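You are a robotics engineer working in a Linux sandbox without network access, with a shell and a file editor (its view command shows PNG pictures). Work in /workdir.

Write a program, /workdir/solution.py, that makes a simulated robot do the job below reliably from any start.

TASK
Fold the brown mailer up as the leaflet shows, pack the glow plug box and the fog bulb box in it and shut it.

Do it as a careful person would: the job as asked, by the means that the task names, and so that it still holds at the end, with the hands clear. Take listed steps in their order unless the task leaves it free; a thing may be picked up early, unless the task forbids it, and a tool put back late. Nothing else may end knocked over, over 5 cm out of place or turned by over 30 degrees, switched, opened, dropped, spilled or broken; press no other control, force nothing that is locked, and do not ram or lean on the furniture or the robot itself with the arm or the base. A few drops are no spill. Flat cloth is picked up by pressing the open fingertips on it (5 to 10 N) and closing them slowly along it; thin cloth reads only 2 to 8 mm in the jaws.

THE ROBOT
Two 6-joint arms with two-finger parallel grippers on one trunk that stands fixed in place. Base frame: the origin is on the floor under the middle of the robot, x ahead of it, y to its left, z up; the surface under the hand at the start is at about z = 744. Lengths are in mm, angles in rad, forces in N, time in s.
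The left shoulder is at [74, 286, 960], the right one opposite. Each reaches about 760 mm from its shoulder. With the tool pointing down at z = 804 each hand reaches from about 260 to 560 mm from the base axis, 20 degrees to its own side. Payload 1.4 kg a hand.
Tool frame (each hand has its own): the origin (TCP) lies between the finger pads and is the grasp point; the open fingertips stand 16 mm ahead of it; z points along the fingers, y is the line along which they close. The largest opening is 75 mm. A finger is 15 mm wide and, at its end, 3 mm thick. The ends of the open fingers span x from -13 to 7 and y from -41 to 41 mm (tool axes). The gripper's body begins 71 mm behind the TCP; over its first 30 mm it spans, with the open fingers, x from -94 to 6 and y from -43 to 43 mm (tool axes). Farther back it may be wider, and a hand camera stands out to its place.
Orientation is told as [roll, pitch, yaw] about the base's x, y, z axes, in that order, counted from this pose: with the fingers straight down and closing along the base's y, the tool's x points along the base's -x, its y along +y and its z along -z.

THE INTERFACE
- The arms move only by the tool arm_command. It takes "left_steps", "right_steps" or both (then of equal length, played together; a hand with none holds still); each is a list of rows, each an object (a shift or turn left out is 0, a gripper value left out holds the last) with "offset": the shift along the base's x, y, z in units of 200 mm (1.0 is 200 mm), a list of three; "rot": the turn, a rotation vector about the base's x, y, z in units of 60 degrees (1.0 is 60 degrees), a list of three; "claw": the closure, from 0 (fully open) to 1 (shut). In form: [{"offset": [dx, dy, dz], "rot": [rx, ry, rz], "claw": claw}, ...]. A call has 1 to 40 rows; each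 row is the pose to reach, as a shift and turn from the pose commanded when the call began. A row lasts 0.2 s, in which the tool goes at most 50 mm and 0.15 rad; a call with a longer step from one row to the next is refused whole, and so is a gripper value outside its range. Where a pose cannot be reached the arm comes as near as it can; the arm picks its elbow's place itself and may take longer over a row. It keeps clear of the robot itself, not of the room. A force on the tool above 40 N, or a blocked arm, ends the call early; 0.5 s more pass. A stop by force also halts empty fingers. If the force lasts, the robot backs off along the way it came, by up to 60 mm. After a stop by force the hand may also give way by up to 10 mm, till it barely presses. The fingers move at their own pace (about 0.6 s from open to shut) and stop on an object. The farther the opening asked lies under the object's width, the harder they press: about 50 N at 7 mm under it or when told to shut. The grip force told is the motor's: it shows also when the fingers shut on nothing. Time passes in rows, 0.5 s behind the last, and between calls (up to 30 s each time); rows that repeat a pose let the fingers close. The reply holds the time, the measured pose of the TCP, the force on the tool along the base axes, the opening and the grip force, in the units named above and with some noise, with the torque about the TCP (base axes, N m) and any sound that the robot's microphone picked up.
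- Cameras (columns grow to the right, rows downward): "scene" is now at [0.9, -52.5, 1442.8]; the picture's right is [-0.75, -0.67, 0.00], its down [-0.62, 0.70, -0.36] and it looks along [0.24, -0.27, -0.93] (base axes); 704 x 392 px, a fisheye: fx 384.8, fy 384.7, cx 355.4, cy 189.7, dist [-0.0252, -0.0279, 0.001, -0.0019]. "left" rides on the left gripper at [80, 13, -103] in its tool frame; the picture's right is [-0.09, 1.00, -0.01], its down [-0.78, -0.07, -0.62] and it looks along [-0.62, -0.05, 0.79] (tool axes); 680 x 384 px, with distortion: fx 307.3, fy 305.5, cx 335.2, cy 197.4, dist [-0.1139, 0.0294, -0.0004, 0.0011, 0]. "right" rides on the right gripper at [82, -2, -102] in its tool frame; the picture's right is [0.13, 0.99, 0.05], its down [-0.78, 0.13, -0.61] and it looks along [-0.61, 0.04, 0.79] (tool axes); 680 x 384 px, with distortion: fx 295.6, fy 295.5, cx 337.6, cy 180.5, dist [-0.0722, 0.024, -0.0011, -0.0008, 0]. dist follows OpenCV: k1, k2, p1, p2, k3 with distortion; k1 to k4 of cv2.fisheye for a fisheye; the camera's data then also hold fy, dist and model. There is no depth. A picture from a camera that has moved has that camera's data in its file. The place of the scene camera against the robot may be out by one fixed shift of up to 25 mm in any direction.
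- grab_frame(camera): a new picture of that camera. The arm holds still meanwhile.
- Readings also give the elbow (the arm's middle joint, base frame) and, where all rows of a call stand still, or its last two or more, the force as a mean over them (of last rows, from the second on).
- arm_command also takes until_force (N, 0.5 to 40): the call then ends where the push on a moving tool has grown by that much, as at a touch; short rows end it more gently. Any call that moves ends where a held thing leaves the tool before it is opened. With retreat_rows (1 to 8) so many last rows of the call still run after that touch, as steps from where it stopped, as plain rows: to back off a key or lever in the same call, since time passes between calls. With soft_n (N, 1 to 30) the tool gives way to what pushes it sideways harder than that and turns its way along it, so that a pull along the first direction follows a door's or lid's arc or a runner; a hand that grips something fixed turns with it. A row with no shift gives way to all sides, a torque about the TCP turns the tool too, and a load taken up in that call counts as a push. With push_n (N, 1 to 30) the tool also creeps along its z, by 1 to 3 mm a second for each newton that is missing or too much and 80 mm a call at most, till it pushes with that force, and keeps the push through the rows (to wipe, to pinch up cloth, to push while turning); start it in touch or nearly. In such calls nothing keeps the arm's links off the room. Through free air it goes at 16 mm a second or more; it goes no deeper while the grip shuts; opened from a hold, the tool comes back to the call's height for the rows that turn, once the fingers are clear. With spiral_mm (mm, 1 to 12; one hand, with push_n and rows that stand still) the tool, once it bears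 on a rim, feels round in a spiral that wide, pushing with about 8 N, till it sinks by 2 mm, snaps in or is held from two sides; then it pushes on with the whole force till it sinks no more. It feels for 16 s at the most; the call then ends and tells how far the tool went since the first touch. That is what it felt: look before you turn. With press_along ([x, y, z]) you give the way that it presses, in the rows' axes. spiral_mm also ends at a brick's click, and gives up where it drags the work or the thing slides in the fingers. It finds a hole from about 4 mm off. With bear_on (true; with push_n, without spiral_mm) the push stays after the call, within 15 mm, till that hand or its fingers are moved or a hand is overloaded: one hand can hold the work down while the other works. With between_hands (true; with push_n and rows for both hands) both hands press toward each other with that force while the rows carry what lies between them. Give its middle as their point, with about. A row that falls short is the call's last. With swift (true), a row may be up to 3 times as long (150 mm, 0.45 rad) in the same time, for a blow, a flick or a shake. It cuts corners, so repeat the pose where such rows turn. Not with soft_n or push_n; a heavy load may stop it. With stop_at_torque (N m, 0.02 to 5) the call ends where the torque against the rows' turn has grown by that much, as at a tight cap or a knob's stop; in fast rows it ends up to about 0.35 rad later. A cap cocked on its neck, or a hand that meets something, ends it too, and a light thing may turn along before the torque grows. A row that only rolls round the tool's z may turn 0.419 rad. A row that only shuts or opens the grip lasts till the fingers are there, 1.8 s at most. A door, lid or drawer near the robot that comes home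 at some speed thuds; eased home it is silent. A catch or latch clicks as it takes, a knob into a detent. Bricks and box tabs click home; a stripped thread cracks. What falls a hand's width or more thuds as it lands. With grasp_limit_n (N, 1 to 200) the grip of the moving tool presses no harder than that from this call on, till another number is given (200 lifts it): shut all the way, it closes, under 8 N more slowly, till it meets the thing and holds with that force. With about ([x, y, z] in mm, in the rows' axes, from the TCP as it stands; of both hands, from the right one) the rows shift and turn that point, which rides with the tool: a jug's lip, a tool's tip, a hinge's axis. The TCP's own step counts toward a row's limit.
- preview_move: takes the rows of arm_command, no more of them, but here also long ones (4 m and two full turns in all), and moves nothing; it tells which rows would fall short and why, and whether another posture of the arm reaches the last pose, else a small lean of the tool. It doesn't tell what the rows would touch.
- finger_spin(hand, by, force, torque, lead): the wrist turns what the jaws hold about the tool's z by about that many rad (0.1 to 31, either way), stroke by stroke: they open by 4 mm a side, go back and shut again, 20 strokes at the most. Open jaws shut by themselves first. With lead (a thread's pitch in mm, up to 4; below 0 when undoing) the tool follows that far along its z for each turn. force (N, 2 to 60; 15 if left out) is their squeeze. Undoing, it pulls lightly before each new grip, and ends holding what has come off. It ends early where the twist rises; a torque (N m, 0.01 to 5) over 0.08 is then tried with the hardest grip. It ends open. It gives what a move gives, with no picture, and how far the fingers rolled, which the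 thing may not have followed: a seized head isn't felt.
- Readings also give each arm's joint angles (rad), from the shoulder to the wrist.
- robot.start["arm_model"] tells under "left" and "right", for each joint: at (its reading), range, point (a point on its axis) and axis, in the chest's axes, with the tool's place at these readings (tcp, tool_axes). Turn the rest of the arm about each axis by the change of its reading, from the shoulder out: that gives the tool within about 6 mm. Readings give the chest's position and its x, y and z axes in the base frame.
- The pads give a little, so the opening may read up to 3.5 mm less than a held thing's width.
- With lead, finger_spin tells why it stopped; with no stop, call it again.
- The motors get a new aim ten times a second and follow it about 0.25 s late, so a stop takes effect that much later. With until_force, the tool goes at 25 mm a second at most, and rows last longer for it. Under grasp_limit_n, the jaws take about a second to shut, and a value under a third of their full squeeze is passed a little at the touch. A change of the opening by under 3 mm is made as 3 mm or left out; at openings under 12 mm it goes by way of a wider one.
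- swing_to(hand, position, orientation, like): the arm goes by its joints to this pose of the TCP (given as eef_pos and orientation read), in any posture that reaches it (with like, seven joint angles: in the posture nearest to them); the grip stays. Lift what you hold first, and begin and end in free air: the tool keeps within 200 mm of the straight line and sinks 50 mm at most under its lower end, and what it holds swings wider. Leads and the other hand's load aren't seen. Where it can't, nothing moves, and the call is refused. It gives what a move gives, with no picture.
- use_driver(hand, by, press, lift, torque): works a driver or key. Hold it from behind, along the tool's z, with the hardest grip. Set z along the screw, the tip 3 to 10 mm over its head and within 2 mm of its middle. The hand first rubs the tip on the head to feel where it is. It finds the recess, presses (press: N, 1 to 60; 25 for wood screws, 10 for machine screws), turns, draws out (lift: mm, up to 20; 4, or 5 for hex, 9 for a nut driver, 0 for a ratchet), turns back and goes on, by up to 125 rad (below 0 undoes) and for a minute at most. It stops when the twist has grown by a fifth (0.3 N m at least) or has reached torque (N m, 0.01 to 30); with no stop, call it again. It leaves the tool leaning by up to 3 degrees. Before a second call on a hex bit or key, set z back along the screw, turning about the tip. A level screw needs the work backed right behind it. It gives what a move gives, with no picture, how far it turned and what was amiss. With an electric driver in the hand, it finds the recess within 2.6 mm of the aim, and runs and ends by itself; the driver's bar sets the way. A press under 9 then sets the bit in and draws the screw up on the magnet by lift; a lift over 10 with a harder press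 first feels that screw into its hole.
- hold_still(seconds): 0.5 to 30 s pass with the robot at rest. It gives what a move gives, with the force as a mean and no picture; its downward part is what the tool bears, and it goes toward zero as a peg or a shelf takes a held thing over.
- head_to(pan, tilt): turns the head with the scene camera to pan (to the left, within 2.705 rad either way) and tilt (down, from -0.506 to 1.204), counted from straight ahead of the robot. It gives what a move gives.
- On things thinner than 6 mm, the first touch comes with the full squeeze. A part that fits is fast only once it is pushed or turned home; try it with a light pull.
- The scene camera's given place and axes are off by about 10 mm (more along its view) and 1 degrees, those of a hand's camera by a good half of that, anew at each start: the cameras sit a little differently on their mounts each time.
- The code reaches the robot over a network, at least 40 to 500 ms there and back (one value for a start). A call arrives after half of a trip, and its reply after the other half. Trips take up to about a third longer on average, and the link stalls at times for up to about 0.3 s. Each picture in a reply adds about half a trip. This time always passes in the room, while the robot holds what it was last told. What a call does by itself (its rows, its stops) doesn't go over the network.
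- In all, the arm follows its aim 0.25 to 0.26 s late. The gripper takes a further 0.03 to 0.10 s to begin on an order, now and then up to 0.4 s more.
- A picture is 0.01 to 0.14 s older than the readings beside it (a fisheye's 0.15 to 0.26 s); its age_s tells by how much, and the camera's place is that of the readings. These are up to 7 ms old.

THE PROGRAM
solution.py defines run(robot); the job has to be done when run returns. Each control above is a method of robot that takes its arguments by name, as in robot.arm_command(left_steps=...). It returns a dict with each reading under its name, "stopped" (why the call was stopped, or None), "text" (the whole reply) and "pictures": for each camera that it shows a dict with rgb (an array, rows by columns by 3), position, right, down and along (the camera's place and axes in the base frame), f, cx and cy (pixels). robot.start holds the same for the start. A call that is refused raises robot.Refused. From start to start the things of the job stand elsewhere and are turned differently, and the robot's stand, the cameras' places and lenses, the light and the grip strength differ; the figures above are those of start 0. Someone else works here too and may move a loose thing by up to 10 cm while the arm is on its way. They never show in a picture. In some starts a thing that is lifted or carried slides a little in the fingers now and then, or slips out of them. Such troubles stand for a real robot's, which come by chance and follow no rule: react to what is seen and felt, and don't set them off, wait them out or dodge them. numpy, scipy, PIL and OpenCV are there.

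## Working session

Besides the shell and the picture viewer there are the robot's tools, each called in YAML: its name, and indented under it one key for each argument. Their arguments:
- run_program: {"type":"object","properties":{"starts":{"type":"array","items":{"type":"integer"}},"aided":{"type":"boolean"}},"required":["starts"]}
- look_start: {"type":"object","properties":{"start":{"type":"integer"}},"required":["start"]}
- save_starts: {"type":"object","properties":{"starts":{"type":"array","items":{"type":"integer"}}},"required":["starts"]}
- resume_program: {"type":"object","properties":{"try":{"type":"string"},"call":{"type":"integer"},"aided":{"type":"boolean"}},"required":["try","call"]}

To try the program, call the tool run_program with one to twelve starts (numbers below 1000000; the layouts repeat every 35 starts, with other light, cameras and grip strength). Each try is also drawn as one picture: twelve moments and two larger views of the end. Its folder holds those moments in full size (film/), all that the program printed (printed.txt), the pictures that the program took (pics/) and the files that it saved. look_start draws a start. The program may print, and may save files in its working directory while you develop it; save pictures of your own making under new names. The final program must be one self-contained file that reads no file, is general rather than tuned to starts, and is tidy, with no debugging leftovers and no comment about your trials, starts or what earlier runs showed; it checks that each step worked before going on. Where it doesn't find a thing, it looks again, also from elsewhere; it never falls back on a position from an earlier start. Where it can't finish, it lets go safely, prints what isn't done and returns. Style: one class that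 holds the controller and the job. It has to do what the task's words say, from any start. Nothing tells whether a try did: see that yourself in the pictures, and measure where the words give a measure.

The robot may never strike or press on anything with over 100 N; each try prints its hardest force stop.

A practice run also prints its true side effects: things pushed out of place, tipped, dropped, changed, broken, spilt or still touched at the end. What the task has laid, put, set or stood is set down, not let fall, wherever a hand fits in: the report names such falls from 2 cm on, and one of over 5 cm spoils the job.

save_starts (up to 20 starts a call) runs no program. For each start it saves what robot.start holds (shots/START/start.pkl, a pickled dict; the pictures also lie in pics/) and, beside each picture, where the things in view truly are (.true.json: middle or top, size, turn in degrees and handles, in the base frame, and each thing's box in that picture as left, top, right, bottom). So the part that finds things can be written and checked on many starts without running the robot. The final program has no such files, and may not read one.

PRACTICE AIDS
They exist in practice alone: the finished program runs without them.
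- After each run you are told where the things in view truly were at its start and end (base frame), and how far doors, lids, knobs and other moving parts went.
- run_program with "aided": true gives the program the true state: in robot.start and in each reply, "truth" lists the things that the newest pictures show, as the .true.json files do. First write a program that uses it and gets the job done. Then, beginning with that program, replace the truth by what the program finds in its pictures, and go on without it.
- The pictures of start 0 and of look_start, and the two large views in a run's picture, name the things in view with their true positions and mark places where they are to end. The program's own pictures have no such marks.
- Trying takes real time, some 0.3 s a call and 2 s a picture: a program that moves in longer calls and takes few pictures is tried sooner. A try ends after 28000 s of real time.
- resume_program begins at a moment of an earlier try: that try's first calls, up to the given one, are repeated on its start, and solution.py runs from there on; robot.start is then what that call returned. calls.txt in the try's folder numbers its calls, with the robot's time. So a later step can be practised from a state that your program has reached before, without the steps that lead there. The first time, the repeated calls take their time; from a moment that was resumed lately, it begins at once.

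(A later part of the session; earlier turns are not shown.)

```bash
cd /workdir && cat src/a_head.py src/b_motion.py
```

```text
"""Folds a flat mailer up, packs the glow plug box and the fog bulb box in it and shuts it.

Lengths are in mm and angles in degrees, except for joints and rotation vectors (rad). A pose is a
4 x 4 matrix; a hand's pose is that of the middle between its fingertips. The mailer's frame lies on
the table under the middle of its floor, with x toward the lid and y to the left.
"""
import re

import cv2
import numpy as np
from scipy.ndimage import gaussian_filter1d, map_coordinates, median_filter
from scipy.optimize import least_squares
from scipy.spatial.transform import Rotation

inv = np.linalg.inv
norm = np.linalg.norm

# ---------------------------------------------------------------------------------------- the robot
SIDE = {'left': 1, 'right': -1}
OTHER = {'left': 'right', 'right': 'left'}
DOWN = np.diag([-1., 1., -1.])
TIP_AHEAD = 16.                           # from the TCP to the fingertips
WRIST_TO_TIP = np.array([44, 0, 182.3])
UPPER_ARM, FOREARM, FOREARM_BEND, WRIST_DROP = 264., np.hypot(245, 60), np.arctan2(60, 245), 74.
JOINT_LOW = np.array([-2.58, -1.536, .035, -1.536, -1.536, -2.059])
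JOINT_HIGH = np.array([2.58, 2.059, 3.054, 1.536, 1.536, 2.059])
JOINT_STIFFNESS = np.array([250, 280, 280, 14, 11, 10]) * 1e3    # N mm a rad
JOINT_LAG = np.array([0, 0, 0, .85, .85, .85])                   # rows
OPEN = 75.
MOST_ROWS = 40
HAND_BALLS = np.array([[84, 0, -128, 31], [-44, 0, -100, 64], [-44, 0, -182, 50]])   # camera, body, wrist
FINGER_CORNERS = np.array([[5.5, -38.7, 0], [5.5, 38.7, 0]])   # what a hand's camera sees foremost
# How far an arm's readings may be out: shift, turn, six joints, shift and turn of its camera.
ARM_DOUBT = np.r_[[6] * 3, [.012] * 3, .012, .006, .008, [.04] * 3, [6] * 3, [.01] * 3]

# --------------------------------------------------------------------------------------- the mailer
CARD = 3.                                 # thickness
# The left half of each panel on the flat blank: parent, hinge (axis across it, place), outline.
HALF_PANELS = {
    'floor': (None, None, [(-56.5, 0), (-56.5, 98), (56.5, 98), (56.5, 0)]),
    'front': ('floor', (0, -56.5), [(-98.5, 0), (-101.7, 7.8), (-109.5, 11), (-109.5, 95.5),
                                    (-56.5, 95.5), (-56.5, 0)]),
    'back': ('floor', (0, 56.5), [(56.5, 0), (56.5, 95.5), (109.5, 95.5), (109.5, 0)]),
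    'lid': ('back', (0, 109.5), [(109.5, 0), (109.5, 88), (220, 88), (220, 0)]),
    'flap': ('lid', (0, 220), [(220, 0), (220, 83.2), (249, 83.2), (257, 79.5), (263.5, 73),
                               (267, 64), (267, 0)]),
    'front ear': ('front', (1, 94.7), [(-108, 95), (-106, 123), (-92, 148.2), (-63.5, 148.2),
                                       (-59.5, 144), (-59.5, 95)]),
    'back ear': ('back', (1, 94.7), [(59.5, 95), (59.5, 144), (63.5, 148.2), (92, 148.2),
                                     (106, 123), (108, 95)]),
    'outer': ('floor', (1, 98), [(-58, 98), (-58, 151.5), (58, 151.5), (58, 98)]),
    'top': ('outer', (1, 151.5), [(-54, 151.5), (-53.7, 158), (53.7, 158), (54, 151.5)]),
    'inner': ('top', (1, 158), [(-53.7, 158), (-51, 209.7), (-40.5, 209.7), (-38.5, 212.5),
                                (-21, 212.5), (-19, 209.7), (19, 209.7), (21, 212.5), (38.5, 212.5),
                                (40.5, 209.7), (51, 209.7), (53.7, 158)]),
    'wing': ('lid', (1, 86.7), [(112.5, 87), (113.5, 95), (117, 102), (123.5, 110), (133, 117.3),
                                (144, 124), (158, 131.5), (197.5, 131.5), (212.5, 87)]),
}
LID_GRIP, WING_GRIP = (135, 70, 0), (166, 58, 4)

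# ---------------------------------------------------------------------------------------- the boxes
FOG, GLOW = 'fog bulb box', 'glow plug box'
BOX_HUE = {FOG: 54, GLOW: 223}
BOX_SIZE = {FOG: np.array([75., 38, 28]), GLOW: np.array([100., 45, 26])}     # give or take a tenth
BOX_GRIP = 12.                                                                # N
BOX_CORNERS = np.array([(x, y, z) for x in (-.5, .5) for y in (-.5, .5) for z in (0, 1)])


class Failure(Exception):
    """A step could not be done."""


# ----------------------------------------------------------------------------------------- geometry
def turn(vector):
    return Rotation.from_rotvec(vector).as_matrix()


def pose(place=(0, 0, 0), axes=np.eye(3), point=(0, 0, 0)):
    """The pose with these axes that has its own point at the place."""
    result = np.eye(4)
    result[:3, :3] = axes
    result[:3, 3] = np.asarray(place, float) - axes @ np.asarray(point, float)
    return result


def from_vector(vector):
    return pose(vector[:3], turn(vector[3:6]))


def to_vector(frame):
    return np.r_[frame[:3, 3], Rotation.from_matrix(frame[:3, :3]).as_rotvec()]


def flat_pose(x, y, z, yaw):
    return pose((x, y, z), turn([0, 0, np.radians(yaw)]))


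def yaw_of(frame):
    return np.degrees(np.arctan2(frame[1, 0], frame[0, 0]))


def carry(frame, points):
    return np.asarray(points, float) @ frame[:3, :3].T + frame[:3, 3]


def sin(angle):
    return np.sin(np.radians(angle))


def cos(angle):
    return np.cos(np.radians(angle))


def aim(yaw=0., tilt=0., toward=0.):
    """A hand's axes: pointing down, turned by yaw, then tilted to point toward a bearing."""
    lean = np.radians(tilt) * np.array([sin(toward), -cos(toward), 0])
    return turn(lean) @ turn([0, 0, np.radians(yaw)]) @ DOWN


def pitched(axes, pitch):
    """These axes swung to point farther ahead."""
    return turn([0, -np.radians(pitch), 0]) @ axes


def between(start, end, share):
    twist = Rotation.from_matrix(end[:3, :3] @ start[:3, :3].T).as_rotvec()
    return pose(start[:3, 3] + share * (end - start)[:3, 3], turn(share * twist) @ start[:3, :3])


def joints_for(hand, tip):
    """The joint angles for a pose, and their least room to a limit (below 0 if out of reach)."""
    axes = tip[:3, :3]
    wrist = tip[:3, 3] - axes @ WRIST_TO_TIP - [60, 300 * SIDE[hand], 960]
    bearing = np.arctan2(wrist[1], wrist[0])
    pitch, sway, roll = Rotation.from_matrix(turn([0, 0, -bearing]) @ axes @ DOWN).as_euler('YXZ')
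    out = np.hypot(wrist[0], wrist[1]) - 20 + WRIST_DROP * np.sin(pitch)
    up = wrist[2] + WRIST_DROP * np.cos(pitch)
    stretch = (out ** 2 + up ** 2 - UPPER_ARM ** 2 - FOREARM ** 2) / (2 * UPPER_ARM * FOREARM)
    bend = np.arccos(np.clip(stretch, -1, 1))
    shoulder = np.arctan2(out, up) - np.arctan2(FOREARM * np.sin(bend), UPPER_ARM + FOREARM * np.cos(bend))
    elbow = bend + FOREARM_BEND
    joints = np.array([bearing, shoulder, elbow, pitch + np.pi - shoulder - elbow, sway, roll])
    room = min((joints - JOINT_LOW).min(), (JOINT_HIGH - joints).min(), bend - .15 - max(stretch - 1, 0))
    return joints, room


def pose_for(hand, joints):
    bearing, shoulder, elbow, wrist, sway, roll = joints
    pitch, forearm = shoulder + elbow + wrist - np.pi, shoulder + elbow - FOREARM_BEND
    out = 20 + UPPER_ARM * np.sin(shoulder) + FOREARM * np.sin(forearm) - WRIST_DROP * np.sin(pitch)
    up = UPPER_ARM * np.cos(shoulder) + FOREARM * np.cos(forearm) - WRIST_DROP * np.cos(pitch)
    axes = turn([0, 0, bearing]) @ Rotation.from_euler('YXZ', [pitch, sway, roll]).as_matrix() @ DOWN
    place = (60 + out * np.cos(bearing), 300 * SIDE[hand] + out * np.sin(bearing), 960 + up)
    return pose(place, axes, -WRIST_TO_TIP)


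def row_lengths(hand, track):
    """The steps between rows of joint angles, as shares of what a row may do."""
    tools = [pose_for(hand, row[:6]) @ pose((0, 0, -TIP_AHEAD)) for row in track]
    steps = np.array([to_vector(inv(a) @ b) for a, b in zip(tools, tools[1:])])
    return np.maximum(norm(steps[:, :3], axis=1) / 48, norm(steps[:, 3:], axis=1) / .148)


def with_lead(hand, track):
    """The poses and openings to order. The wrist's joints are slower than the arm's, so they are sent ahead."""
    for share in (1, .7, .4, .2, 0):
        joints = track[:, :6] + share * JOINT_LAG * np.gradient(track[:, :6], axis=0)
        joints[0] = track[0, :6]
        if row_lengths(hand, joints).max() <= 1:
            break
    return [(pose_for(hand, row), opening) for row, opening in zip(joints[1:], track[1:, 6])]


def beam_room(tip):
    """How far a hand at this pose stays from the beam that carries the arms."""
    x, _, z = carry(tip, HAND_BALLS[:, :3]).T
    return min(np.hypot(np.maximum(x - 156, 0), np.maximum(abs(z - 890) - 30, 0)) - HAND_BALLS[:, 3])


def whole_panels():
    """name -> (parent, point on the hinge, axis that folds it up, outline running clockwise)"""
    panels = {}
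    for name, (parent, hinge, half) in HALF_PANELS.items():
        left = np.array(half, float)
        right = left[::-1] * [1, -1]
        across, place = hinge or (0, 1)
        if across == 0:
            panels[name] = (parent, np.array([place, 0, CARD / 2]), np.array([0, -np.sign(place), 0]),
                            np.vstack([left, right[1:-1]]))
            continue
        for side, sign in SIDE.items():
            panels[f'{side} {name}'] = (parent if parent in panels else f'{side} {parent}',
                                        np.array([0, sign * place, CARD / 2]), np.array([sign, 0, 0]),
                                        left if sign > 0 else right)
    return panels


PANELS = whole_panels()


def panel_poses(folds):
    """Where the points of each panel of the flat blank get to when the creases are at these angles."""
    poses = {None: np.eye(4)}
    for name, (parent, point, axis, _) in PANELS.items():
        poses[name] = poses[parent] @ pose(point, turn(np.radians(folds.get(name, 0)) * axis), point)
    return poses


def on_panel(name, point, *angles):
    """Where a point of a (left) panel is with the creases from the floor out to it at these angles."""
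    chain = [name if name in PANELS else 'left ' + name]
    while PANELS[chain[0]][0] != 'floor':
        chain.insert(0, PANELS[chain[0]][0])
    return carry(panel_poses(dict(zip(chain, angles)))[chain[-1]], point)


def blank_rim(step=4.):
    """Points along the flat blank's upper edge and the outward direction at each."""
    outlines = [panel[3].astype(np.float32) for panel in PANELS.values()]
    rim = []
    for outline in outlines:
        for a, b in zip(outline, np.roll(outline, -1, 0)):
            count = int(norm(b - a) / step)
            out = np.array([a[1] - b[1], b[0] - a[0]]) / norm(b - a)
            for point in a + np.outer((np.arange(count) + .5) / max(count, 1), b - a):
                if all(cv2.pointPolygonTest(other, tuple(point + 5 * out), True) < -3 for other in outlines):
                    rim.append([*point, CARD, *out, 0])
    return np.hsplit(np.array(rim), 2)


RIM, RIM_OUT = blank_rim()


# ----------------------------------------------------------------------------------------- pictures
def stated_camera(picture):
    axes = np.array([picture['right'], picture['down'], picture['along']]).T
    u, _, v = np.linalg.svd(axes)
    return pose(picture['position'], u @ v)


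def project(picture, camera, points):
    """Pixels of points; NaN for those far outside the lens's field."""
    seen = carry(inv(camera), points)
    depth = np.where(np.hypot(seen[..., 0], seen[..., 1]) < 1.9 * seen[..., 2], seen[..., 2], np.nan)
    x, y, k = seen[..., 0] / depth, seen[..., 1] / depth, picture['dist']
    r2 = x * x + y * y + 1e-18
    if picture['model'] == 'fisheye':
        angle = np.arctan(np.sqrt(r2))
        scale = angle * np.polyval([*k[::-1], 1], angle ** 2) / np.sqrt(r2)
        x, y = x * scale, y * scale
    else:
        scale = np.polyval([k[4], k[1], k[0], 1], r2)
        x, y = (x * scale + 2 * k[2] * x * y + k[3] * (r2 + 2 * x * x),
                y * scale + 2 * k[3] * x * y + k[2] * (r2 + 2 * y * y))
    return np.stack([picture['f'] * x + picture['cx'], picture['fy'] * y + picture['cy']], -1)


def sample(image, pixels):
    pixels = np.nan_to_num(pixels, nan=-9.)
    return map_coordinates(image, [pixels[..., 1], pixels[..., 0]], order=1, cval=np.nan)


def warmth_and_light(picture):
    """Per pixel, how far the colour leans from blue toward brown and yellow, and how bright it is."""
    rgb = cv2.GaussianBlur(picture['rgb'].astype(np.float32), (0, 0), .8)
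    return np.log((rgb[..., 0] + .5 * rgb[..., 1] + 12) / (1.5 * rgb[..., 2] + 12)), rgb.mean(2)


def register_on_blank(picture, camera, reach=70):
    """Moves a camera (in the mailer's frame) till the flat blank's edge lies as in its picture.

    Gives the camera and the number of edge points that agree."""
    warmth, light = warmth_and_light(picture)
    inside, outside = (project(picture, camera, RIM + way * RIM_OUT) for way in (-25, 40))
    values = np.array([[sample(image, pixels) for image in (warmth, light)] for pixels in (inside, outside)])
    on, off = (part[:, np.isfinite(part[0])] for part in values)
    if on.shape[1] < 60:
        return camera, 0
    card = np.median(on[:, on[1] > .7 * np.percentile(on[1], 85)], 1)
    off = off[:, (off[1] > .35 * card[1]) & (off[0] < card[0] - .12)]
    if off.shape[1] < 20:
        return camera, 0
    table = np.median(off, 1)
    dark = cv2.morphologyEx(np.uint8(light < .55 * table[1]), cv2.MORPH_OPEN, np.ones((9, 9)))
    hidden = cv2.dilate(dark, np.ones((5, 5))) > 0
    coarse = np.where(hidden, np.nan, 20. * (warmth > (card[0] + table[0]) / 2) * (light > .5 * card[1]))
    fine = np.where(hidden, np.nan, picture['rgb'] @ np.array([1, .3, -.6]))
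    doubt, change = np.array([15, 15, 15, .08, .08, .08]), np.zeros(6)
    for span in [s for s in (70, 50, 35, 25, 15, 10, 6, 4, 3, 3) if s <= reach]:
        rough = span > 6
        view = camera @ from_vector(change * doubt)
        pixels = project(picture, view, RIM)
        along = project(picture, view, RIM + np.cross([0, 0, 1], RIM_OUT)) - pixels
        out = np.c_[-along[:, 1], along[:, 0]] / norm(along, axis=1)[:, None]
        steps = np.arange(-span - 4, span + 4.01, 1 if rough else .25)
        profiles = sample(coarse if rough else fine, pixels[:, None] + steps[:, None] * out[:, None])
        drop = np.nan_to_num(-gaussian_filter1d(profiles, 2 if rough else 3, order=1, truncate=2.5))
        drop[:, abs(steps) > span] = 0
        offset = steps[(drop * np.exp(-.5 * rough * (steps / span) ** 2)).argmax(1)]
        found = (drop.max(1) > 1.5) & (abs(offset) < span)
        slopes = np.array([((project(picture, view @ from_vector(1e-3 * doubt * unit), RIM) - pixels) * out)
                           .sum(1)[found] / 1e-3 for unit in np.eye(6)]).T
        step, misses = robust_step(np.nan_to_num(slopes), offset[found], change, max(span / 6, .5), 6 if rough else 1)
        change += step
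    return camera @ from_vector(change * doubt), int((abs(misses) < 1).sum())


def robust_step(slopes, offsets, change, scale, redundancy=1.):
    """One step of a fit that ignores stray offsets and draws the change toward zero."""
    step = np.zeros(len(change))
    for width in (3, 3, 3, 1, 1, 1, 1, 1):
        weighted = slopes.T / (1 + ((offsets - slopes @ step) / (scale * width)) ** 2) / (scale ** 2 * redundancy)
        step = np.linalg.solve(weighted @ slopes + np.eye(len(change)), weighted @ offsets - change)
    return step, offsets - slopes @ step


def find_fingertip(brightest, near):
    """The foremost pixel of the dark finger near a pixel; the fingers point up in the picture."""
    size, zoom = 80, 4
    patch = cv2.getRectSubPix(brightest, (size, size), tuple(near))
    patch = cv2.resize(patch, None, fx=zoom, fy=zoom, interpolation=cv2.INTER_CUBIC)
    dark = np.uint8(patch < (np.percentile(patch, 2) + np.percentile(patch, 55)) / 2)
    labels = cv2.connectedComponents(cv2.morphologyEx(dark, cv2.MORPH_OPEN, np.ones((5, 5))))[1]
    rows, columns = np.nonzero(labels == 1 + np.bincount(labels[-1], minlength=2)[1:].argmax())
    tip = np.array([columns[rows < rows.min() + zoom].mean(), rows.min() - .5])
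    return near + (tip + .5) / zoom - size / 2


def colour_patches(picture, hue):
    """The convex outlines of the patches that have a hue and more colour than card has."""
    rgb = picture['rgb'].astype(np.float32) + 6
    grey = np.ptp(rgb, axis=2) < .2 * rgb.max(2)
    rgb /= np.median((rgb / rgb.mean(2, keepdims=True))[grey], 0)
    hues, strength, light = cv2.split(cv2.cvtColor(cv2.GaussianBlur(rgb, (0, 0), .6), cv2.COLOR_RGB2HSV))
    strength *= (abs(hues - hue) < 17) & (light > 60)
    coloured = strength > .34
    labels = cv2.connectedComponents(cv2.dilate(np.uint8(coloured), np.ones((5, 5))))[1]
    patches = []
    for label in np.flatnonzero(np.bincount(labels[coloured]) > 60):
        core = coloured & (labels == label)
        level = max(.3, .55 * np.percentile(strength[core], 70))
        fine = np.uint8(cv2.resize(strength * (labels == label), None, fx=3, fy=3) > level)
        fine = cv2.morphologyEx(fine, cv2.MORPH_OPEN, np.ones((5, 5)))
        if abs(np.median(hues[core]) - hue) < 13 and fine.any():
            patches.append((cv2.convexHull(cv2.findNonZero(fine))[:, 0] - 1) / 3)
    return patches


def fit_box(picture, camera, patch, guess, size, doubt):
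    """The pose and size of the box whose outline is the patch's, and by how many pixels they differ.

    The doubt tells how far shift, turn and scale may be from the guess."""
    ways = np.array([cos(np.arange(0, 360, 10)), sin(np.arange(0, 360, 10))])
    extent, farthest = (patch @ ways).max(0) + .6, patch[(patch @ ways).argmax(0)]
    whole = ((farthest > 2) & (farthest < np.array(picture['rgb'].shape[1::-1]) - 3)).all(1)

    def unpack(x):
        return guess @ from_vector(x[:6] * doubt[:6]), size * (1 + x[6] * doubt[6])

    def misses(x):
        box, scaled = unpack(x)
        miss = (project(picture, camera, carry(box, BOX_CORNERS * scaled)) @ ways).max(0) - extent
        return np.r_[x, np.nan_to_num(np.where(whole, miss, np.minimum(miss, 0)), nan=99.) / 2]

    fit = least_squares(misses, np.zeros(7), loss='soft_l1', max_nfev=30)
    return *unpack(fit.x), 2 * np.sqrt(np.mean(fit.fun ** 2))


def on_level(picture, camera, pixel, height):
    """The point of a level plane that shows at a pixel."""
    def point(slopes):
        return carry(camera, (*slopes, 1))

    ray = point(least_squares(lambda slopes: project(picture, camera, point(slopes)) - pixel, (0, 0)).x) - camera[:3, 3]
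    return camera[:3, 3] + ray * (height - camera[2, 3]) / min(ray[2], -.01)


class MailerJob:
    """The controller of the two arms and the job that they do."""

    def __init__(self, robot):
        self.robot = robot
        self.reading = robot.start
        self.arm_error = {hand: np.zeros(len(ARM_DOUBT)) for hand in SIDE}
        self.mount = {hand: inv(self.read_pose(hand)) @ stated_camera(robot.start['pictures'][hand])
                      for hand in SIDE}
        self.ordered = {hand: self.read_pose(hand) for hand in SIDE}
        self.opening = {hand: OPEN for hand in SIDE}
        self.mailer = pose((400, 0, 742))     # till it is seen, a frame over the table to move the hands in
        self.folds = {}
        self.boxes = {}
        self.clicks = 0
        self.scene_camera = None

    # ------------------------------------------------------------------------------------- motion
    def read_pose(self, hand):
        axes = Rotation.from_euler('xyz', self.reading[hand + '_orientation']).as_matrix() @ DOWN
        return pose(self.reading[hand + '_eef_pos'], axes, (0, 0, -TIP_AHEAD))

    @staticmethod
    def corrected(hand, read, error):
        """Where a hand truly is when it reads this pose."""
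        tip = pose_for(hand, joints_for(hand, read)[0] + error[6:12])
        return pose(tip[:3, 3] + error[:3], turn(error[3:6]) @ tip[:3, :3])

    def as_read(self, hand, tip):
        """What a hand reads when it is at this pose in the mailer's frame, and its joints' room."""
        error, tip = self.arm_error[hand], self.mailer @ tip
        joints, room = joints_for(hand, pose(tip[:3, 3] - error[:3], turn(-error[3:6]) @ tip[:3, :3]))
        read = pose_for(hand, joints - error[6:12])
        return read, min(room + .06, joints_for(hand, read)[1])

    def where(self, hand):
        """The hand's pose in the mailer's frame."""
        return inv(self.mailer) @ self.corrected(hand, self.read_pose(hand), self.arm_error[hand])

    def goal(self, hand):
        """The pose last ordered, in the mailer's frame."""
        return inv(self.mailer) @ self.corrected(hand, self.ordered[hand], self.arm_error[hand])

    def within_reach(self, hand, tip, point=(0, 0, 0), room=.03):
        """The pose, leaning about its point as far as the robot's beam and the wrist's range demand."""
        place = carry(tip, point)
        for _ in range(40):
            if beam_room(self.as_read(hand, tip)[0]) > 20:
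                break
            tip = pose(place, turn(.015 * self.mailer[1, :3]) @ tip[:3, :3], point)
        out = place - carry(inv(self.mailer), (60, 300 * SIDE[hand], 0))
        for tilt in range(50):
            leaning = pose(place, aim(0, tilt, np.degrees(np.arctan2(out[1], out[0]))) @ DOWN @ tip[:3, :3], point)
            if self.as_read(hand, leaning)[1] > room:
                return leaning
        return tip

    def station(self, hand, place, axes, opening=0., finger=0, force=None, lowest=True):
        """What to order for a fingertip (-1, 1 or 0 for the middle) to be at a place and push with a force.

        With lowest, the place's height is that of the tip's lowest corner. The joints are springs,
        so the force comes from ordering them beyond the place."""
        point = np.array([-1.5, finger * opening / 2, 0])
        faces = (0, 3 * finger) if finger else (-opening / 2 - 3, opening / 2 + 3)
        tip = self.within_reach(hand, pose(place, axes, point), point, .05)
        tip[2, 3] -= lowest * min(tip[2, :3] @ (x, y, 0) for x in (-8, 8) for y in faces)
        if force is None:
            return tip, opening
        joints = joints_for(hand, self.mailer @ tip)[0]
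        places = np.array([carry(pose_for(hand, joints + nudge), point) for nudge in 1e-4 * np.eye(7, 6)])
        torques = (places[:6] - places[6]) / 1e-4 @ self.mailer[:3, :3] @ force
        return inv(self.mailer) @ pose_for(hand, joints + torques / JOINT_STIFFNESS), opening

    def sided(self, hand, place, axes, opening=0., finger=0, force=None, lowest=True):
        """A station told as for the left hand; the right hand gets its mirror image."""
        flip = np.diag([1, SIDE[hand], 1])
        return self.station(hand, flip @ place, flip @ axes @ flip, opening, finger * SIDE[hand],
                            None if force is None else flip @ force, lowest)

    def move(self, paths, pace=40., rest=0, **options):
        """Plays a path for each named hand, all in step, and tells whether they ran to their ends.

        A path is a list of stations in the mailer's frame: poses, or pairs of pose and opening.
        A row goes pace mm at most and turns in proportion; rest rows of standing still follow."""
        swing = .035 + pace / 450
        rows = {hand: [(self.goal(hand), self.opening[hand])] for hand in paths}
        for stations in zip(*paths.values()):
            legs, count = {}, 1
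            for hand, station in zip(paths, stations):
                start, was = rows[hand][-1]
                end, opening = station if isinstance(station, tuple) else (station, was)
                step = to_vector(inv(start) @ end)
                count = max(count, int(np.ceil(max(norm(step[:3]) / pace, norm(step[3:]) / swing) - 1e-6)))
                legs[hand] = start, end, was, opening
            for hand, (start, end, was, opening) in legs.items():
                rows[hand] += [(between(start, end, share), was + share * (opening - was))
                               for share in np.arange(1, count + 1) / count]
        tracks = {hand: self.track(hand, path + path[-1:] * (rest + 1)) for hand, path in rows.items()}
        for _ in range(5):
            long = np.flatnonzero(np.max([row_lengths(hand, track) for hand, track in tracks.items()], 0) > 1)
            tracks = {hand: np.insert(track, long + 1, (track[long] + track[long + 1]) / 2, 0) for hand, track in tracks.items()}
        return self.play({hand: with_lead(hand, track) for hand, track in tracks.items()}, options)

    def track(self, hand, path):
        """The joint angles and the opening for each row of a path."""
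        reads = [self.ordered[hand]] + [self.as_read(hand, self.within_reach(hand, tip))[0] for tip, _ in path[1:]]
        return np.array([[*joints_for(hand, read)[0], opening] for read, (_, opening) in zip(reads, path)])

    def play(self, rows, options):
        """Sends rows to the arms. Card that springs out of the jaws ends a call, which is then taken up again."""
        length = len(next(iter(rows.values())))
        if length > MOST_ROWS:
            return all(self.play({hand: path[first:first + MOST_ROWS] for hand, path in rows.items()}, options)
                       for first in range(0, length, MOST_ROWS))
        meant = {hand: rows.get(hand, [(self.ordered[hand], self.opening[hand])] * length) for hand in SIDE}
        steps = {}
        for hand, path in rows.items():
            start = self.ordered[hand]
            steps[hand + '_steps'] = [
                {'offset': ((read - start)[:3, 3] - TIP_AHEAD * (read - start)[:3, 2]).dot(1 / 200).tolist(),
                 'rot': (to_vector(read @ inv(start))[3:] / np.radians(60)).tolist(),
                 'claw': float(np.clip(1 - opening / OPEN, 0, 1))} for read, opening in path]
        self.reading = self.robot.arm_command(**steps, **options)
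        self.clicks += self.reading['text'].count('click')
        stopped = self.reading['stopped'] or ''
        for hand, path in rows.items():
            self.ordered[hand], self.opening[hand] = path[-1]
        short = [hand for hand in SIDE if stopped or f'{hand} hand out of reach' in self.reading['text']]
        self.ordered.update({hand: self.read_pose(hand) for hand in short})
        if 'left the tool' not in stopped:
            return not short
        row = min(int(re.search(r'\d+', stopped)[0]), length) - 1
        return self.play({hand: [(between(self.ordered[hand], path[row][0], share), path[row][1])
                                 for share in (1 / 3, 2 / 3)] + path[row:] for hand, path in meant.items()}, options)

    def shift(self, hand, by, **options):
        return self.move({hand: [pose(by) @ self.goal(hand)]}, **options)

    def in_room(self, place, axes):
        """A pose given in the robot's base frame, in the mailer's frame."""
        return inv(self.mailer) @ pose(place, axes)

    def park(self, *hands):
        """Takes hands out of the head camera's view of the table."""
        self.move({hand: [(self.in_room((230, 400 * SIDE[hand], 960), aim(30 * SIDE[hand])), OPEN)]
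                   for hand in hands or SIDE})
```

```bash
cd /workdir && cat src/c_calib.py src/d_slide.py src/e_fold.py
```

```text
    # -------------------------------------------------------------- the flat blank as a yardstick
    def picture(self, camera):
        return self.robot.grab_frame(camera=camera)['pictures'][camera]

    def eye(self, camera):
        """Where a camera truly is in the room."""
        if camera == 'scene':
            return self.scene_camera
        return self.mailer @ self.where(camera) @ self.mount[camera] @ from_vector(self.arm_error[camera][12:])

    def top_view(self, picture, image, cell, height):
        """An image of the head camera laid out on a level plane: rows along x from 0, columns along y from -800."""
        x, y = np.mgrid[0:1000:cell, -800:800:cell]
        return sample(image, project(picture, self.scene_camera, np.stack([x, y, 0 * x + height], -1)))

    def search_blank(self, picture):
        """The flat blank's rough pose in a picture of the head camera, or None."""
        cell, half, height = 5, 60, self.mailer[2, 3]
        warmth, light = (self.top_view(picture, image, cell, height) for image in warmth_and_light(picture))
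        middle = np.s_[60:140, 80:240]
        warmth = warmth - np.nanpercentile(warmth[middle], 35)
        card = np.float32((warmth > .15) & (warmth < .8) & (light > np.nanpercentile(light[middle], 45)))
        card, best = np.pad(card, half), (.6, None)
        for yaw in range(0, 360, 3):
            shape = np.zeros((2 * half + 1, 2 * half + 1), np.float32)
            for *_, outline in PANELS.values():
                corners = outline @ flat_pose(0, 0, 0, yaw)[:2, :2].T / cell + half
                cv2.fillPoly(shape, [np.int32(np.round(16 * corners[:, ::-1]))], 1, shift=4)
            scores = cv2.matchTemplate(card, 2 * shape - cv2.dilate(shape, np.ones((9, 9))), cv2.TM_CCORR)
            row, column = np.unravel_index(scores.argmax(), scores.shape)
            if scores.max() / shape.sum() > best[0]:
                best = scores.max() / shape.sum(), flat_pose(row * cell, column * cell - 800, height, yaw)
        return best[1]

    def find_blank(self):
        """Turns the head till it has the flat blank in view."""
        self.park()
        for pan, tilt in ((0, 1.03), (.3, 1.03), (-.3, 1.03), (0, .8)):
            self.reading = self.robot.head_to(pan=pan, tilt=tilt)
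            picture = self.picture('scene')
            self.scene_camera = stated_camera(picture)
            found = self.search_blank(picture)
            if found is not None:
                self.mailer = found
                return
        raise Failure('the flat mailer is nowhere to be seen')

    def calibrate(self):
        """Looks at the blank from many sides and works out the errors of both arms and all cameras."""
        views = [((330, 130, 130), 0, 0, 0), ((340, 130, 70), 10, 28, 10), ((430, 170, 100), -10, 25, -70),
                 ((400, 200, 60), -10, 45, -80), ((480, 170, 100), -70, 22, -45), ((420, 160, 110), -120, 8, -110),
                 ((390, 230, 80), -90, 20, -90), ((340, 160, 80), -50, 0, 0)]
        middle = carry(self.mailer, (50, 0, 0))
        shift = np.array([np.clip(middle[0] - 450, -70, 20), np.clip(middle[1], -70, 70), middle[2]])
        shots = {hand: [] for hand in SIDE}
        for place, yaw, tilt, toward in views:
            self.move({hand: [self.in_room(shift + np.multiply(place, (1, sign, 1)), aim(sign * yaw, tilt, sign * toward))]
                       for hand, sign in SIDE.items()}, rest=1)
            for hand in SIDE:
                shots[hand].append(self.picture(hand))
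        sights, tips = {}, {}
        for hand, pictures in shots.items():
            fits = [register_on_blank(picture, inv(self.mailer) @ stated_camera(picture)) for picture in pictures]
            sights[hand] = [(stated_camera(picture) @ inv(self.mount[hand]), camera)
                            for picture, (camera, agreeing) in zip(pictures, fits) if agreeing > 80]
            brightest = np.float32(np.max([picture['rgb'][..., 0] for picture in pictures], 0))
            tips[hand] = [find_fingertip(brightest, near)
                          for near in project(pictures[0], self.mount[hand], FINGER_CORNERS)]
        if min(map(len, sights.values())) < 5:
            return False

        def unpack(x):
            return self.mailer @ flat_pose(*x[:4]), dict(zip(SIDE, x[4:].reshape(2, -1) * ARM_DOUBT))

        def misses(x):
            mailer, errors = unpack(x)
            result = []
            for hand, error in errors.items():
                mount = self.mount[hand] @ from_vector(error[12:])
                result += list((project(shots[hand][0], mount, FINGER_CORNERS) - tips[hand]).ravel() / .4)
                for read, camera in sights[hand]:
                    miss = to_vector(mount @ inv(mailer @ camera) @ self.corrected(hand, read, error))
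                    result += list(miss / [.7, .7, .7, .003, .003, .003])
            return np.r_[x[4:], result]

        fit = least_squares(misses, np.zeros(4 + 2 * len(ARM_DOUBT)), loss='soft_l1', f_scale=2.5, max_nfev=25)
        self.mailer, self.arm_error = unpack(fit.x)
        camera, agreeing = self.overview()
        self.scene_camera = self.mailer @ camera
        return agreeing > 200 and np.percentile(abs(fit.fun), 90) < 3

    def overview(self):
        self.park()
        return register_on_blank(self.picture('scene'), inv(self.mailer) @ self.scene_camera, 25)

    def find_table(self):
        """Notes the outline of the free table top, as far as it shows from the blank outward with no edge between."""
        picture = self.picture('scene')
        warmth, light = warmth_and_light(picture)
        bearings, radii = np.arange(0, 360), np.arange(0, 900, 2)
        rays = carry(self.mailer, (50, 0, 0)) + np.c_[cos(bearings), sin(bearings), 0 * bearings][:, None] * radii[:, None]
        pixels = project(picture, self.scene_camera, rays)
        around = project(picture, self.scene_camera, carry(self.mailer, RIM + 25 * RIM_OUT))
        things = np.uint8(abs(warmth - np.nanmedian(sample(warmth, around))) > .3)
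        cv2.fillConvexPoly(things, cv2.convexHull(np.int32(project(picture, self.scene_camera, carry(self.mailer, RIM)))), 1)
        things = cv2.dilate(cv2.morphologyEx(things, cv2.MORPH_CLOSE, np.ones((13, 13))), np.ones((11, 11)))
        edges = np.hypot(*np.gradient(cv2.GaussianBlur(np.log(light + 20), (0, 0), 1))) * (1 - things)
        reach = median_filter(radii[np.argmin(sample(edges, pixels) < .05, 1)], 11, mode='wrap')
        self.table = np.float32(rays[bearings, reach // 2, :2])

    # ------------------------------------------------------------------------- sliding the mailer
    def slide(self, spots, target, over=30):
        """Presses shut fingers on spots of the mailer and takes it along to a pose on the table."""
        start, middle = self.mailer, np.mean([(*spot, CARD) for spot in spots.values()], 0)
        twist = yaw_of(inv(start) @ target)
        way = [pose((1 - share) * carry(start, middle) + share * carry(target, middle),
                    turn([0, 0, np.radians(yaw_of(start) + share * twist)]), middle) for share in np.linspace(0, 1, 7)]
        places = {hand: np.array([carry(inv(start) @ frame, (*spot, CARD)) for frame in way])
                  for hand, spot in spots.items()}

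        def at(hand, step, height=0., press=0., drag=0.):
            heading = np.gradient(places[hand], axis=0)[step]
            return self.station(hand, places[hand][step] + (0, 0, height), start[:3, :3].T @ aim(),
                                force=drag * heading / (norm(heading) + .5) - (0, 0, press))

        self.move({hand: [at(hand, 0, over)] for hand in spots})
        self.move({hand: [at(hand, 0, 5), at(hand, 0, 0, 8)] + [at(hand, step, 0, 8, 5) for step in range(len(way))]
                   for hand in spots}, pace=16)
        self.move({hand: [pose((0, 0, rise)) @ self.where(hand) for rise in (0, over)] for hand in spots}, pace=16)
        self.mailer = target

    # ------------------------------------------------------------------------ ways to handle card
    def hold_down(self, hand, spot, axes, force=24., over=110):
        """Presses shut fingers on a spot of the mailer."""
        self.move({hand: [self.sided(hand, (*spot, z), axes) for z in (over, 25)]})
        self.move({hand: [self.sided(hand, (*spot, CARD), axes, force=(0, 0, -push)) for push in (0, 3, force)]}, pace=10)

    def withdraw(self, *hands, over=110):
        """Takes the load off hands, lifts them and brings them to their sides of the mailer."""
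        eased = {hand: self.where(hand) for hand in hands}
        self.move({hand: [eased[hand], pose((0, 0, max(over - eased[hand][2, 3], 1))) @ eased[hand],
                          self.in_room((330, 290 * SIDE[hand], self.mailer[2, 3] + 150), aim(0, 10, 0))]
                   for hand in hands}, pace=35)

    def lift_edge(self, hand, way, pushes, pitches, opening):
        """Sets the outer fingertip on the table beside an edge, and takes the edge along a way by friction."""
        def at(place, force=None, pitch=pitches[0]):
            return self.sided(hand, place, pitched(aim(0, 6, -90), pitch), opening, 1, force)

        beside = way[0] + (0, 8, 0)
        self.move({hand: [at(beside + (0, 0, z)) for z in (80, 15)]})
        self.move({hand: [at(beside), at(beside, (0, 0, -4))]}, pace=8, rest=1)
        self.move({hand: [at(way[0], (0, -7, -4)), at(way[0], (0, -5, -3))]}, pace=8)
        self.move({hand: list(map(at, way, pushes, pitches))[1:]}, pace=8)

    # ------------------------------------------------------------------------ front and back wall
    def raise_front(self):
        """The wall's crease is too stiff to lift it by its edge, so an ear serves as a handle."""
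        hand, ear = 'right', 'right front ear'
        self.hold_down('left', (-22, 60), aim(-105, 20, -110))
        angles = np.arange(0, 61, 10)
        way = [on_panel('front ear', (-80, 148.2, 0), 0, angle) for angle in angles]
        self.lift_edge(hand, way, -4.5 * np.c_[0 * angles, cos(angles), sin(angles)], 0 * angles, 60)
        self.folds[ear] = 25

        def under(angle, depth, push):
            place = on_panel('front ear', (-84, 148.2, 0), 0, angle) - (0, 0, depth)
            return self.sided(hand, place, aim(0, 15, -90), min(60, 105 - angle), 1, (0, -push * cos(angle), 0))

        self.move({hand: [self.sided(hand, place, aim(0, 10, -90), 60, 1) for place in ((-80, 135, 52), (-84, 156, 30), (-84, 156, 6))]
                   + [under(angle, max(15, angle - 58), 2) for angle in (22, 35, 50, 65, 80)]}, pace=10)
        self.folds[ear] = 75
        for start, end, rest in ((0, 50, 22), (21, 71, 36), (35, 85, 45)):
            self.grip_ear(start, 37)
            self.move({hand: [self.by_ear(angle, pull=2) for angle in np.linspace(start, end, 9)]}, pace=10)
            self.folds['front'] = end
            self.move({hand: [self.by_ear(angle) for angle in np.linspace(end, rest, 5)]}, pace=10)
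            self.folds['front'] = rest

    def grip_ear(self, angle, pitch):
        self.move({'right': [(self.goal('right'), 24)]})
        self.grip_pitch = angle + pitch
        self.move({'right': [self.by_ear(angle, 24)] * 2 + [self.by_ear(angle)]}, pace=15, rest=1)
        self.folds['right front ear'] = 90

    def by_ear(self, angle, opening=0., pull=0.):
        """The right hand's station at the front ear, with the front wall at an angle to the table."""
        return self.sided('right', on_panel('front', (-80, 96, 17), angle), aim(0, self.grip_pitch - angle, 0), opening,
                          force=(pull * sin(angle), 0, pull * cos(angle)))

    def under_flap(self, angle, bend=0., push=0., off=(0, 0, 0)):
        """The left hand's station with its lower finger under the side of the tuck flap."""
        axes = aim(0, 62, -90)
        place = on_panel('flap', (236, 83, -8 * sin(angle + bend)), angle, bend) + 22 * axes[:, 2] + off
        return self.sided('left', place, axes, OPEN, 1, push * np.array([-sin(angle), 0, cos(angle)]))

    def raise_back(self):
        """Rocks the blank up by its ear to get a finger under the tuck flap, then lifts lid and back wall."""
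        self.grip_ear(44, 4)
        self.withdraw('left')
        self.move({'left': [self.under_flap(6, off=(0, 34, z)) for z in (70, 0)]}, pace=30)
        self.move({'right': [self.by_ear(angle) for angle in (30, 20, 12)]}, pace=10)
        self.move({'left': [self.under_flap(6)]}, pace=15)
        self.move({'right': [self.by_ear(angle) for angle in (20, 30)] + [self.by_ear(30, 24)]}, pace=10)
        self.move({'right': [(pose(by) @ self.goal('right'), 60) for by in ((0, -14, 0), (-10, -14, 55))]}, pace=20)
        self.folds['right front ear'] = 51
        self.hold_down('right', (-12, 25), aim(-85, 24, -25), 20)
        self.move({'left': [self.under_flap(angle, min(12, angle - 5), 1.5) for angle in range(10, 81, 5)]}, pace=16)
        self.folds.update(back=80, lid=13)
        self.move({'left': [self.under_flap(*both) for both in ((70, 8), (60, 5), (50, 2), (40, 0), (32, 0))]
                   + [self.under_flap(32, off=(0, 70, 0))]}, pace=12)
        self.folds.update(back=42, lid=0)
        self.withdraw('left', over=150)
        self.withdraw('right')

    def by_wall(self, hand, angle, opening=0., up=0., depth=27.):
        """A hand's station astride the front wall, on its own side of the mailer."""
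        steep = max(angle, 56)
        axes = pitched(aim(-90, 22, -90), (90 - steep) * (1 - up / 110))
        place = on_panel('front', (-56.5 - depth, 60, CARD / 2), angle) - (0, 0, 4)
        place += (53 - depth) / 2 * sin(steep - angle) * np.array([-sin(steep), 0, -cos(steep)])
        place[2] = max(place[2] - opening / 2 * cos(steep), 7)
        return self.sided(hand, place + (-min(up, 45) * cos(steep), 0, up), axes, opening)

    def grip_front(self, hand, angle):
        """Takes hold of the front wall and sets it to an angle."""
        now = self.folds['front']
        self.move({hand: [self.by_wall(hand, now, 46, up) for up in (110, 45)]})
        self.folds['front'] = max(now, 56)
        self.move({hand: [self.by_wall(hand, now, opening) for opening in (46, 30, 17, 17)]
                   + [self.by_wall(hand, self.folds['front'])]}, pace=14, rest=1)
        self.turn_front(hand, angle)

    def turn_front(self, hand, angle):
        self.move({hand: [self.by_wall(hand, step) for step in np.linspace(self.folds['front'], angle, 4)]}, pace=10)
        self.folds['front'] = angle

    def release_front(self, hand, angle=56):
        self.turn_front(hand, angle)
        self.move({hand: [self.by_wall(hand, angle - 12, 40, up) for up in (0, 0, 45, 70)]}, pace=16)
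        self.withdraw(hand)

    def behind_flap(self, hand, angle, bend=0., push=0., out=0.):
        """A hand's station with its shut fingers lying behind the side of the tuck flap."""
        axes = aim(0, 66, -90)
        thick = np.interp(angle + bend, (0, 90, 150), (8, 8, 5))
        place = on_panel('flap', (236, 83 + out, -thick), angle, bend) + 22 * axes[:, 2]
        return self.sided(hand, place + (0, 0, np.interp(angle, (80, 120), (0, 8))), axes,
                          force=push * np.array([-sin(angle), 0, cos(angle)]))

    def set_back(self):
        """Bends the back wall far over, so that it springs back to about upright."""
        self.hold_down('right', (-5, 146), aim(0, 32, -75))
        start = self.folds['back'] - 12
        self.move({'left': [self.behind_flap('left', start, out=out) for out in (90, 0)]}, pace=30)
        for _ in range(5):
            self.move({'left': [self.behind_flap('left', angle, min(14, (angle - start) / 3), 1.5)
                                for angle in np.linspace(start, 142, 14)]}, pace=20)
            self.folds.update(back=139, lid=14)
            self.move({'left': [self.behind_flap('left', angle, (angle - 70) / 5) for angle in np.linspace(135, 68, 9)]}, pace=12)
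            self.folds.update(back=80, lid=0)
            start = 68
        self.shift('left', (0, 90, 0), pace=25)
        self.withdraw(*SIDE)

    def nudge_back(self, hand):
        start = self.folds['back'] - 10
        self.move({hand: [self.behind_flap(hand, start, out=out) for out in (90, 0)]}, pace=30)
        self.move({hand: [self.behind_flap(hand, angle) for angle in (70, 80, 90, 96, 90, 85, 80, 75, 70)]}, pace=8)
        self.move({hand: [self.behind_flap(hand, 70, out=90)]})

    # ---------------------------------------------------------------------------- ears and sides
    def fold_ear(self, hand, wall):
        """Bends an ear far over with shut fingers, so that it springs back to about square."""
        def behind(angle, push=0., up=0., gap=0.):
            point = (72, 134, -7) if wall == 'back' else (-75, 134, -7 - gap)
            place, ahead = (on_panel(wall + ' ear', point, self.folds[wall], angle + more) for more in (0, 1))
            yaw = np.interp(angle, (0, 120), (0, 48))
            axes = aim(yaw, 48, yaw - 90) if wall == 'back' else pitched(aim(0, 20, -90), min(.75 * yaw, 26))
            return self.sided(hand, place - up * axes[:, 2], axes, force=push * (ahead - place) / norm(ahead - place))

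        ear = f'{hand} {wall} ear'
        start = self.folds.get(ear, 0) - 20
        self.move({hand: [behind(start, up=up, gap=20) for up in (110, 50)]})
        self.move({hand: [behind(start, gap=20)] + [behind(angle, 1.5) for angle in np.linspace(start + 10, 156, 14)]}, pace=10)
        self.folds[ear] = 156
        self.move({hand: [behind(angle) for angle in np.linspace(150, 62, 12)]}, pace=10)
        self.folds[ear] = 82
        self.move({hand: [behind(62, up=80)]})

    def rock_mailer(self, hand, angle):
        """Lifts the side of the mailer that is away from the hand that holds it."""
        edge = (0, 98 * SIDE[hand], 0)
        self.move({hand: [pose(edge, turn([-SIDE[hand] * np.radians(angle), 0, 0]), edge) @ self.goal(hand)]}, pace=10)

    def by_side(self, hand, y, z, lean, opening=0., push=(0, 0)):
        """A hand's station with its inner fingertip in the plane across the side wall."""
        axes = pitched(aim(0, lean, -90), np.interp(lean, (25, 50), (26, 0)))
        return self.sided(hand, (-6, y, z), axes, opening, -1, (0, *push))

    def raise_side(self, hand):
        self.move({hand: [self.by_side(hand, 235, z, 52) for z in (70, 20)]})
        self.rock_mailer(OTHER[hand], 9)
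        self.move({hand: [self.by_side(hand, y, 8, 52) for y in (228, 188)]}, pace=12)
        self.rock_mailer(OTHER[hand], -9)
        self.move({hand: [self.by_side(hand, *on_panel('outer', (0, 186, -4), angle)[1:], np.interp(angle, (30, 90), (52, 25)),
                                       push=(-sin(angle), cos(angle))) for angle in range(10, 91, 10)]}, pace=14)
        self.folds[hand + ' outer'] = 90

    def roll_side(self, hand):
        """Rolls the inner half of a side wall over the ears, and tells whether its tabs clicked into the floor.

        The jaws squeeze the two halves together down at the tabs, then lean, which drives the inner half down."""
        way = []
        for angle in range(20, 141, 15):
            y, z = 94 - 35 * sin(angle) + 5 * cos(angle), 57 + 35 * cos(angle) + 4 * sin(angle)
            lean = np.interp(angle, (0, 60, 110, 140), (25, 18, 15, 8))
            outer = np.interp(angle, (0, 50, 100, 130), (100, 110, 110, 101))
            way.append(self.by_side(hand, min(y, 63), z, lean, (outer - min(y, 63)) / cos(lean), (0, -2 * sin(angle))))
        self.move({hand: way}, pace=8)
        self.clicks = 0
        for lean in (-13, -17, -20):
            self.move({hand: [self.by_side(hand, y, 7, 0, 101 - y) for y in (63, 63, 63, 70, 77, 84)]
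                       + [self.by_side(hand, 95, 7, 0)]}, pace=8, rest=1)
            self.move({hand: [self.by_side(hand, 95, 7, step, push=(0, -9)) for step in (0, lean, lean, 0)]}, pace=6)
            if self.clicks > 1:
                break
        self.folds.update({hand + ' top': 90, hand + ' inner': 90})
        return self.clicks > 1

    def by_ears(self, hand, place, opening=0., push=0.):
        """A hand's station astride the gap between the two ears on its side."""
        axes = aim(0, 36, 0)
        return self.sided(hand, place + TIP_AHEAD * axes[:, 2], axes, opening, force=(0, 0, -push))

    def pinch_ears(self, hand):
        """Draws both ears of a side down, which sets front and back wall upright, and keeps hold of them."""
        self.move({hand: [self.by_side(hand, 200, 130, 25)] + [self.by_ears(hand, (1, 97, z), 40) for z in (105, 65)]})
        self.move({hand: [self.by_ears(hand, (1, 99, 21), 40)] * 2 + [self.by_ears(hand, (1, 95, 21))]},
                  pace=14, rest=5, grasp_limit_n=12)
        self.move({hand: [self.by_ears(hand, (-1, 95, 13), push=18)]}, pace=6, rest=2)
        self.move({hand: [self.by_ears(hand, (-1, 95, 13), push=6)]}, rest=2, grasp_limit_n=200)
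```

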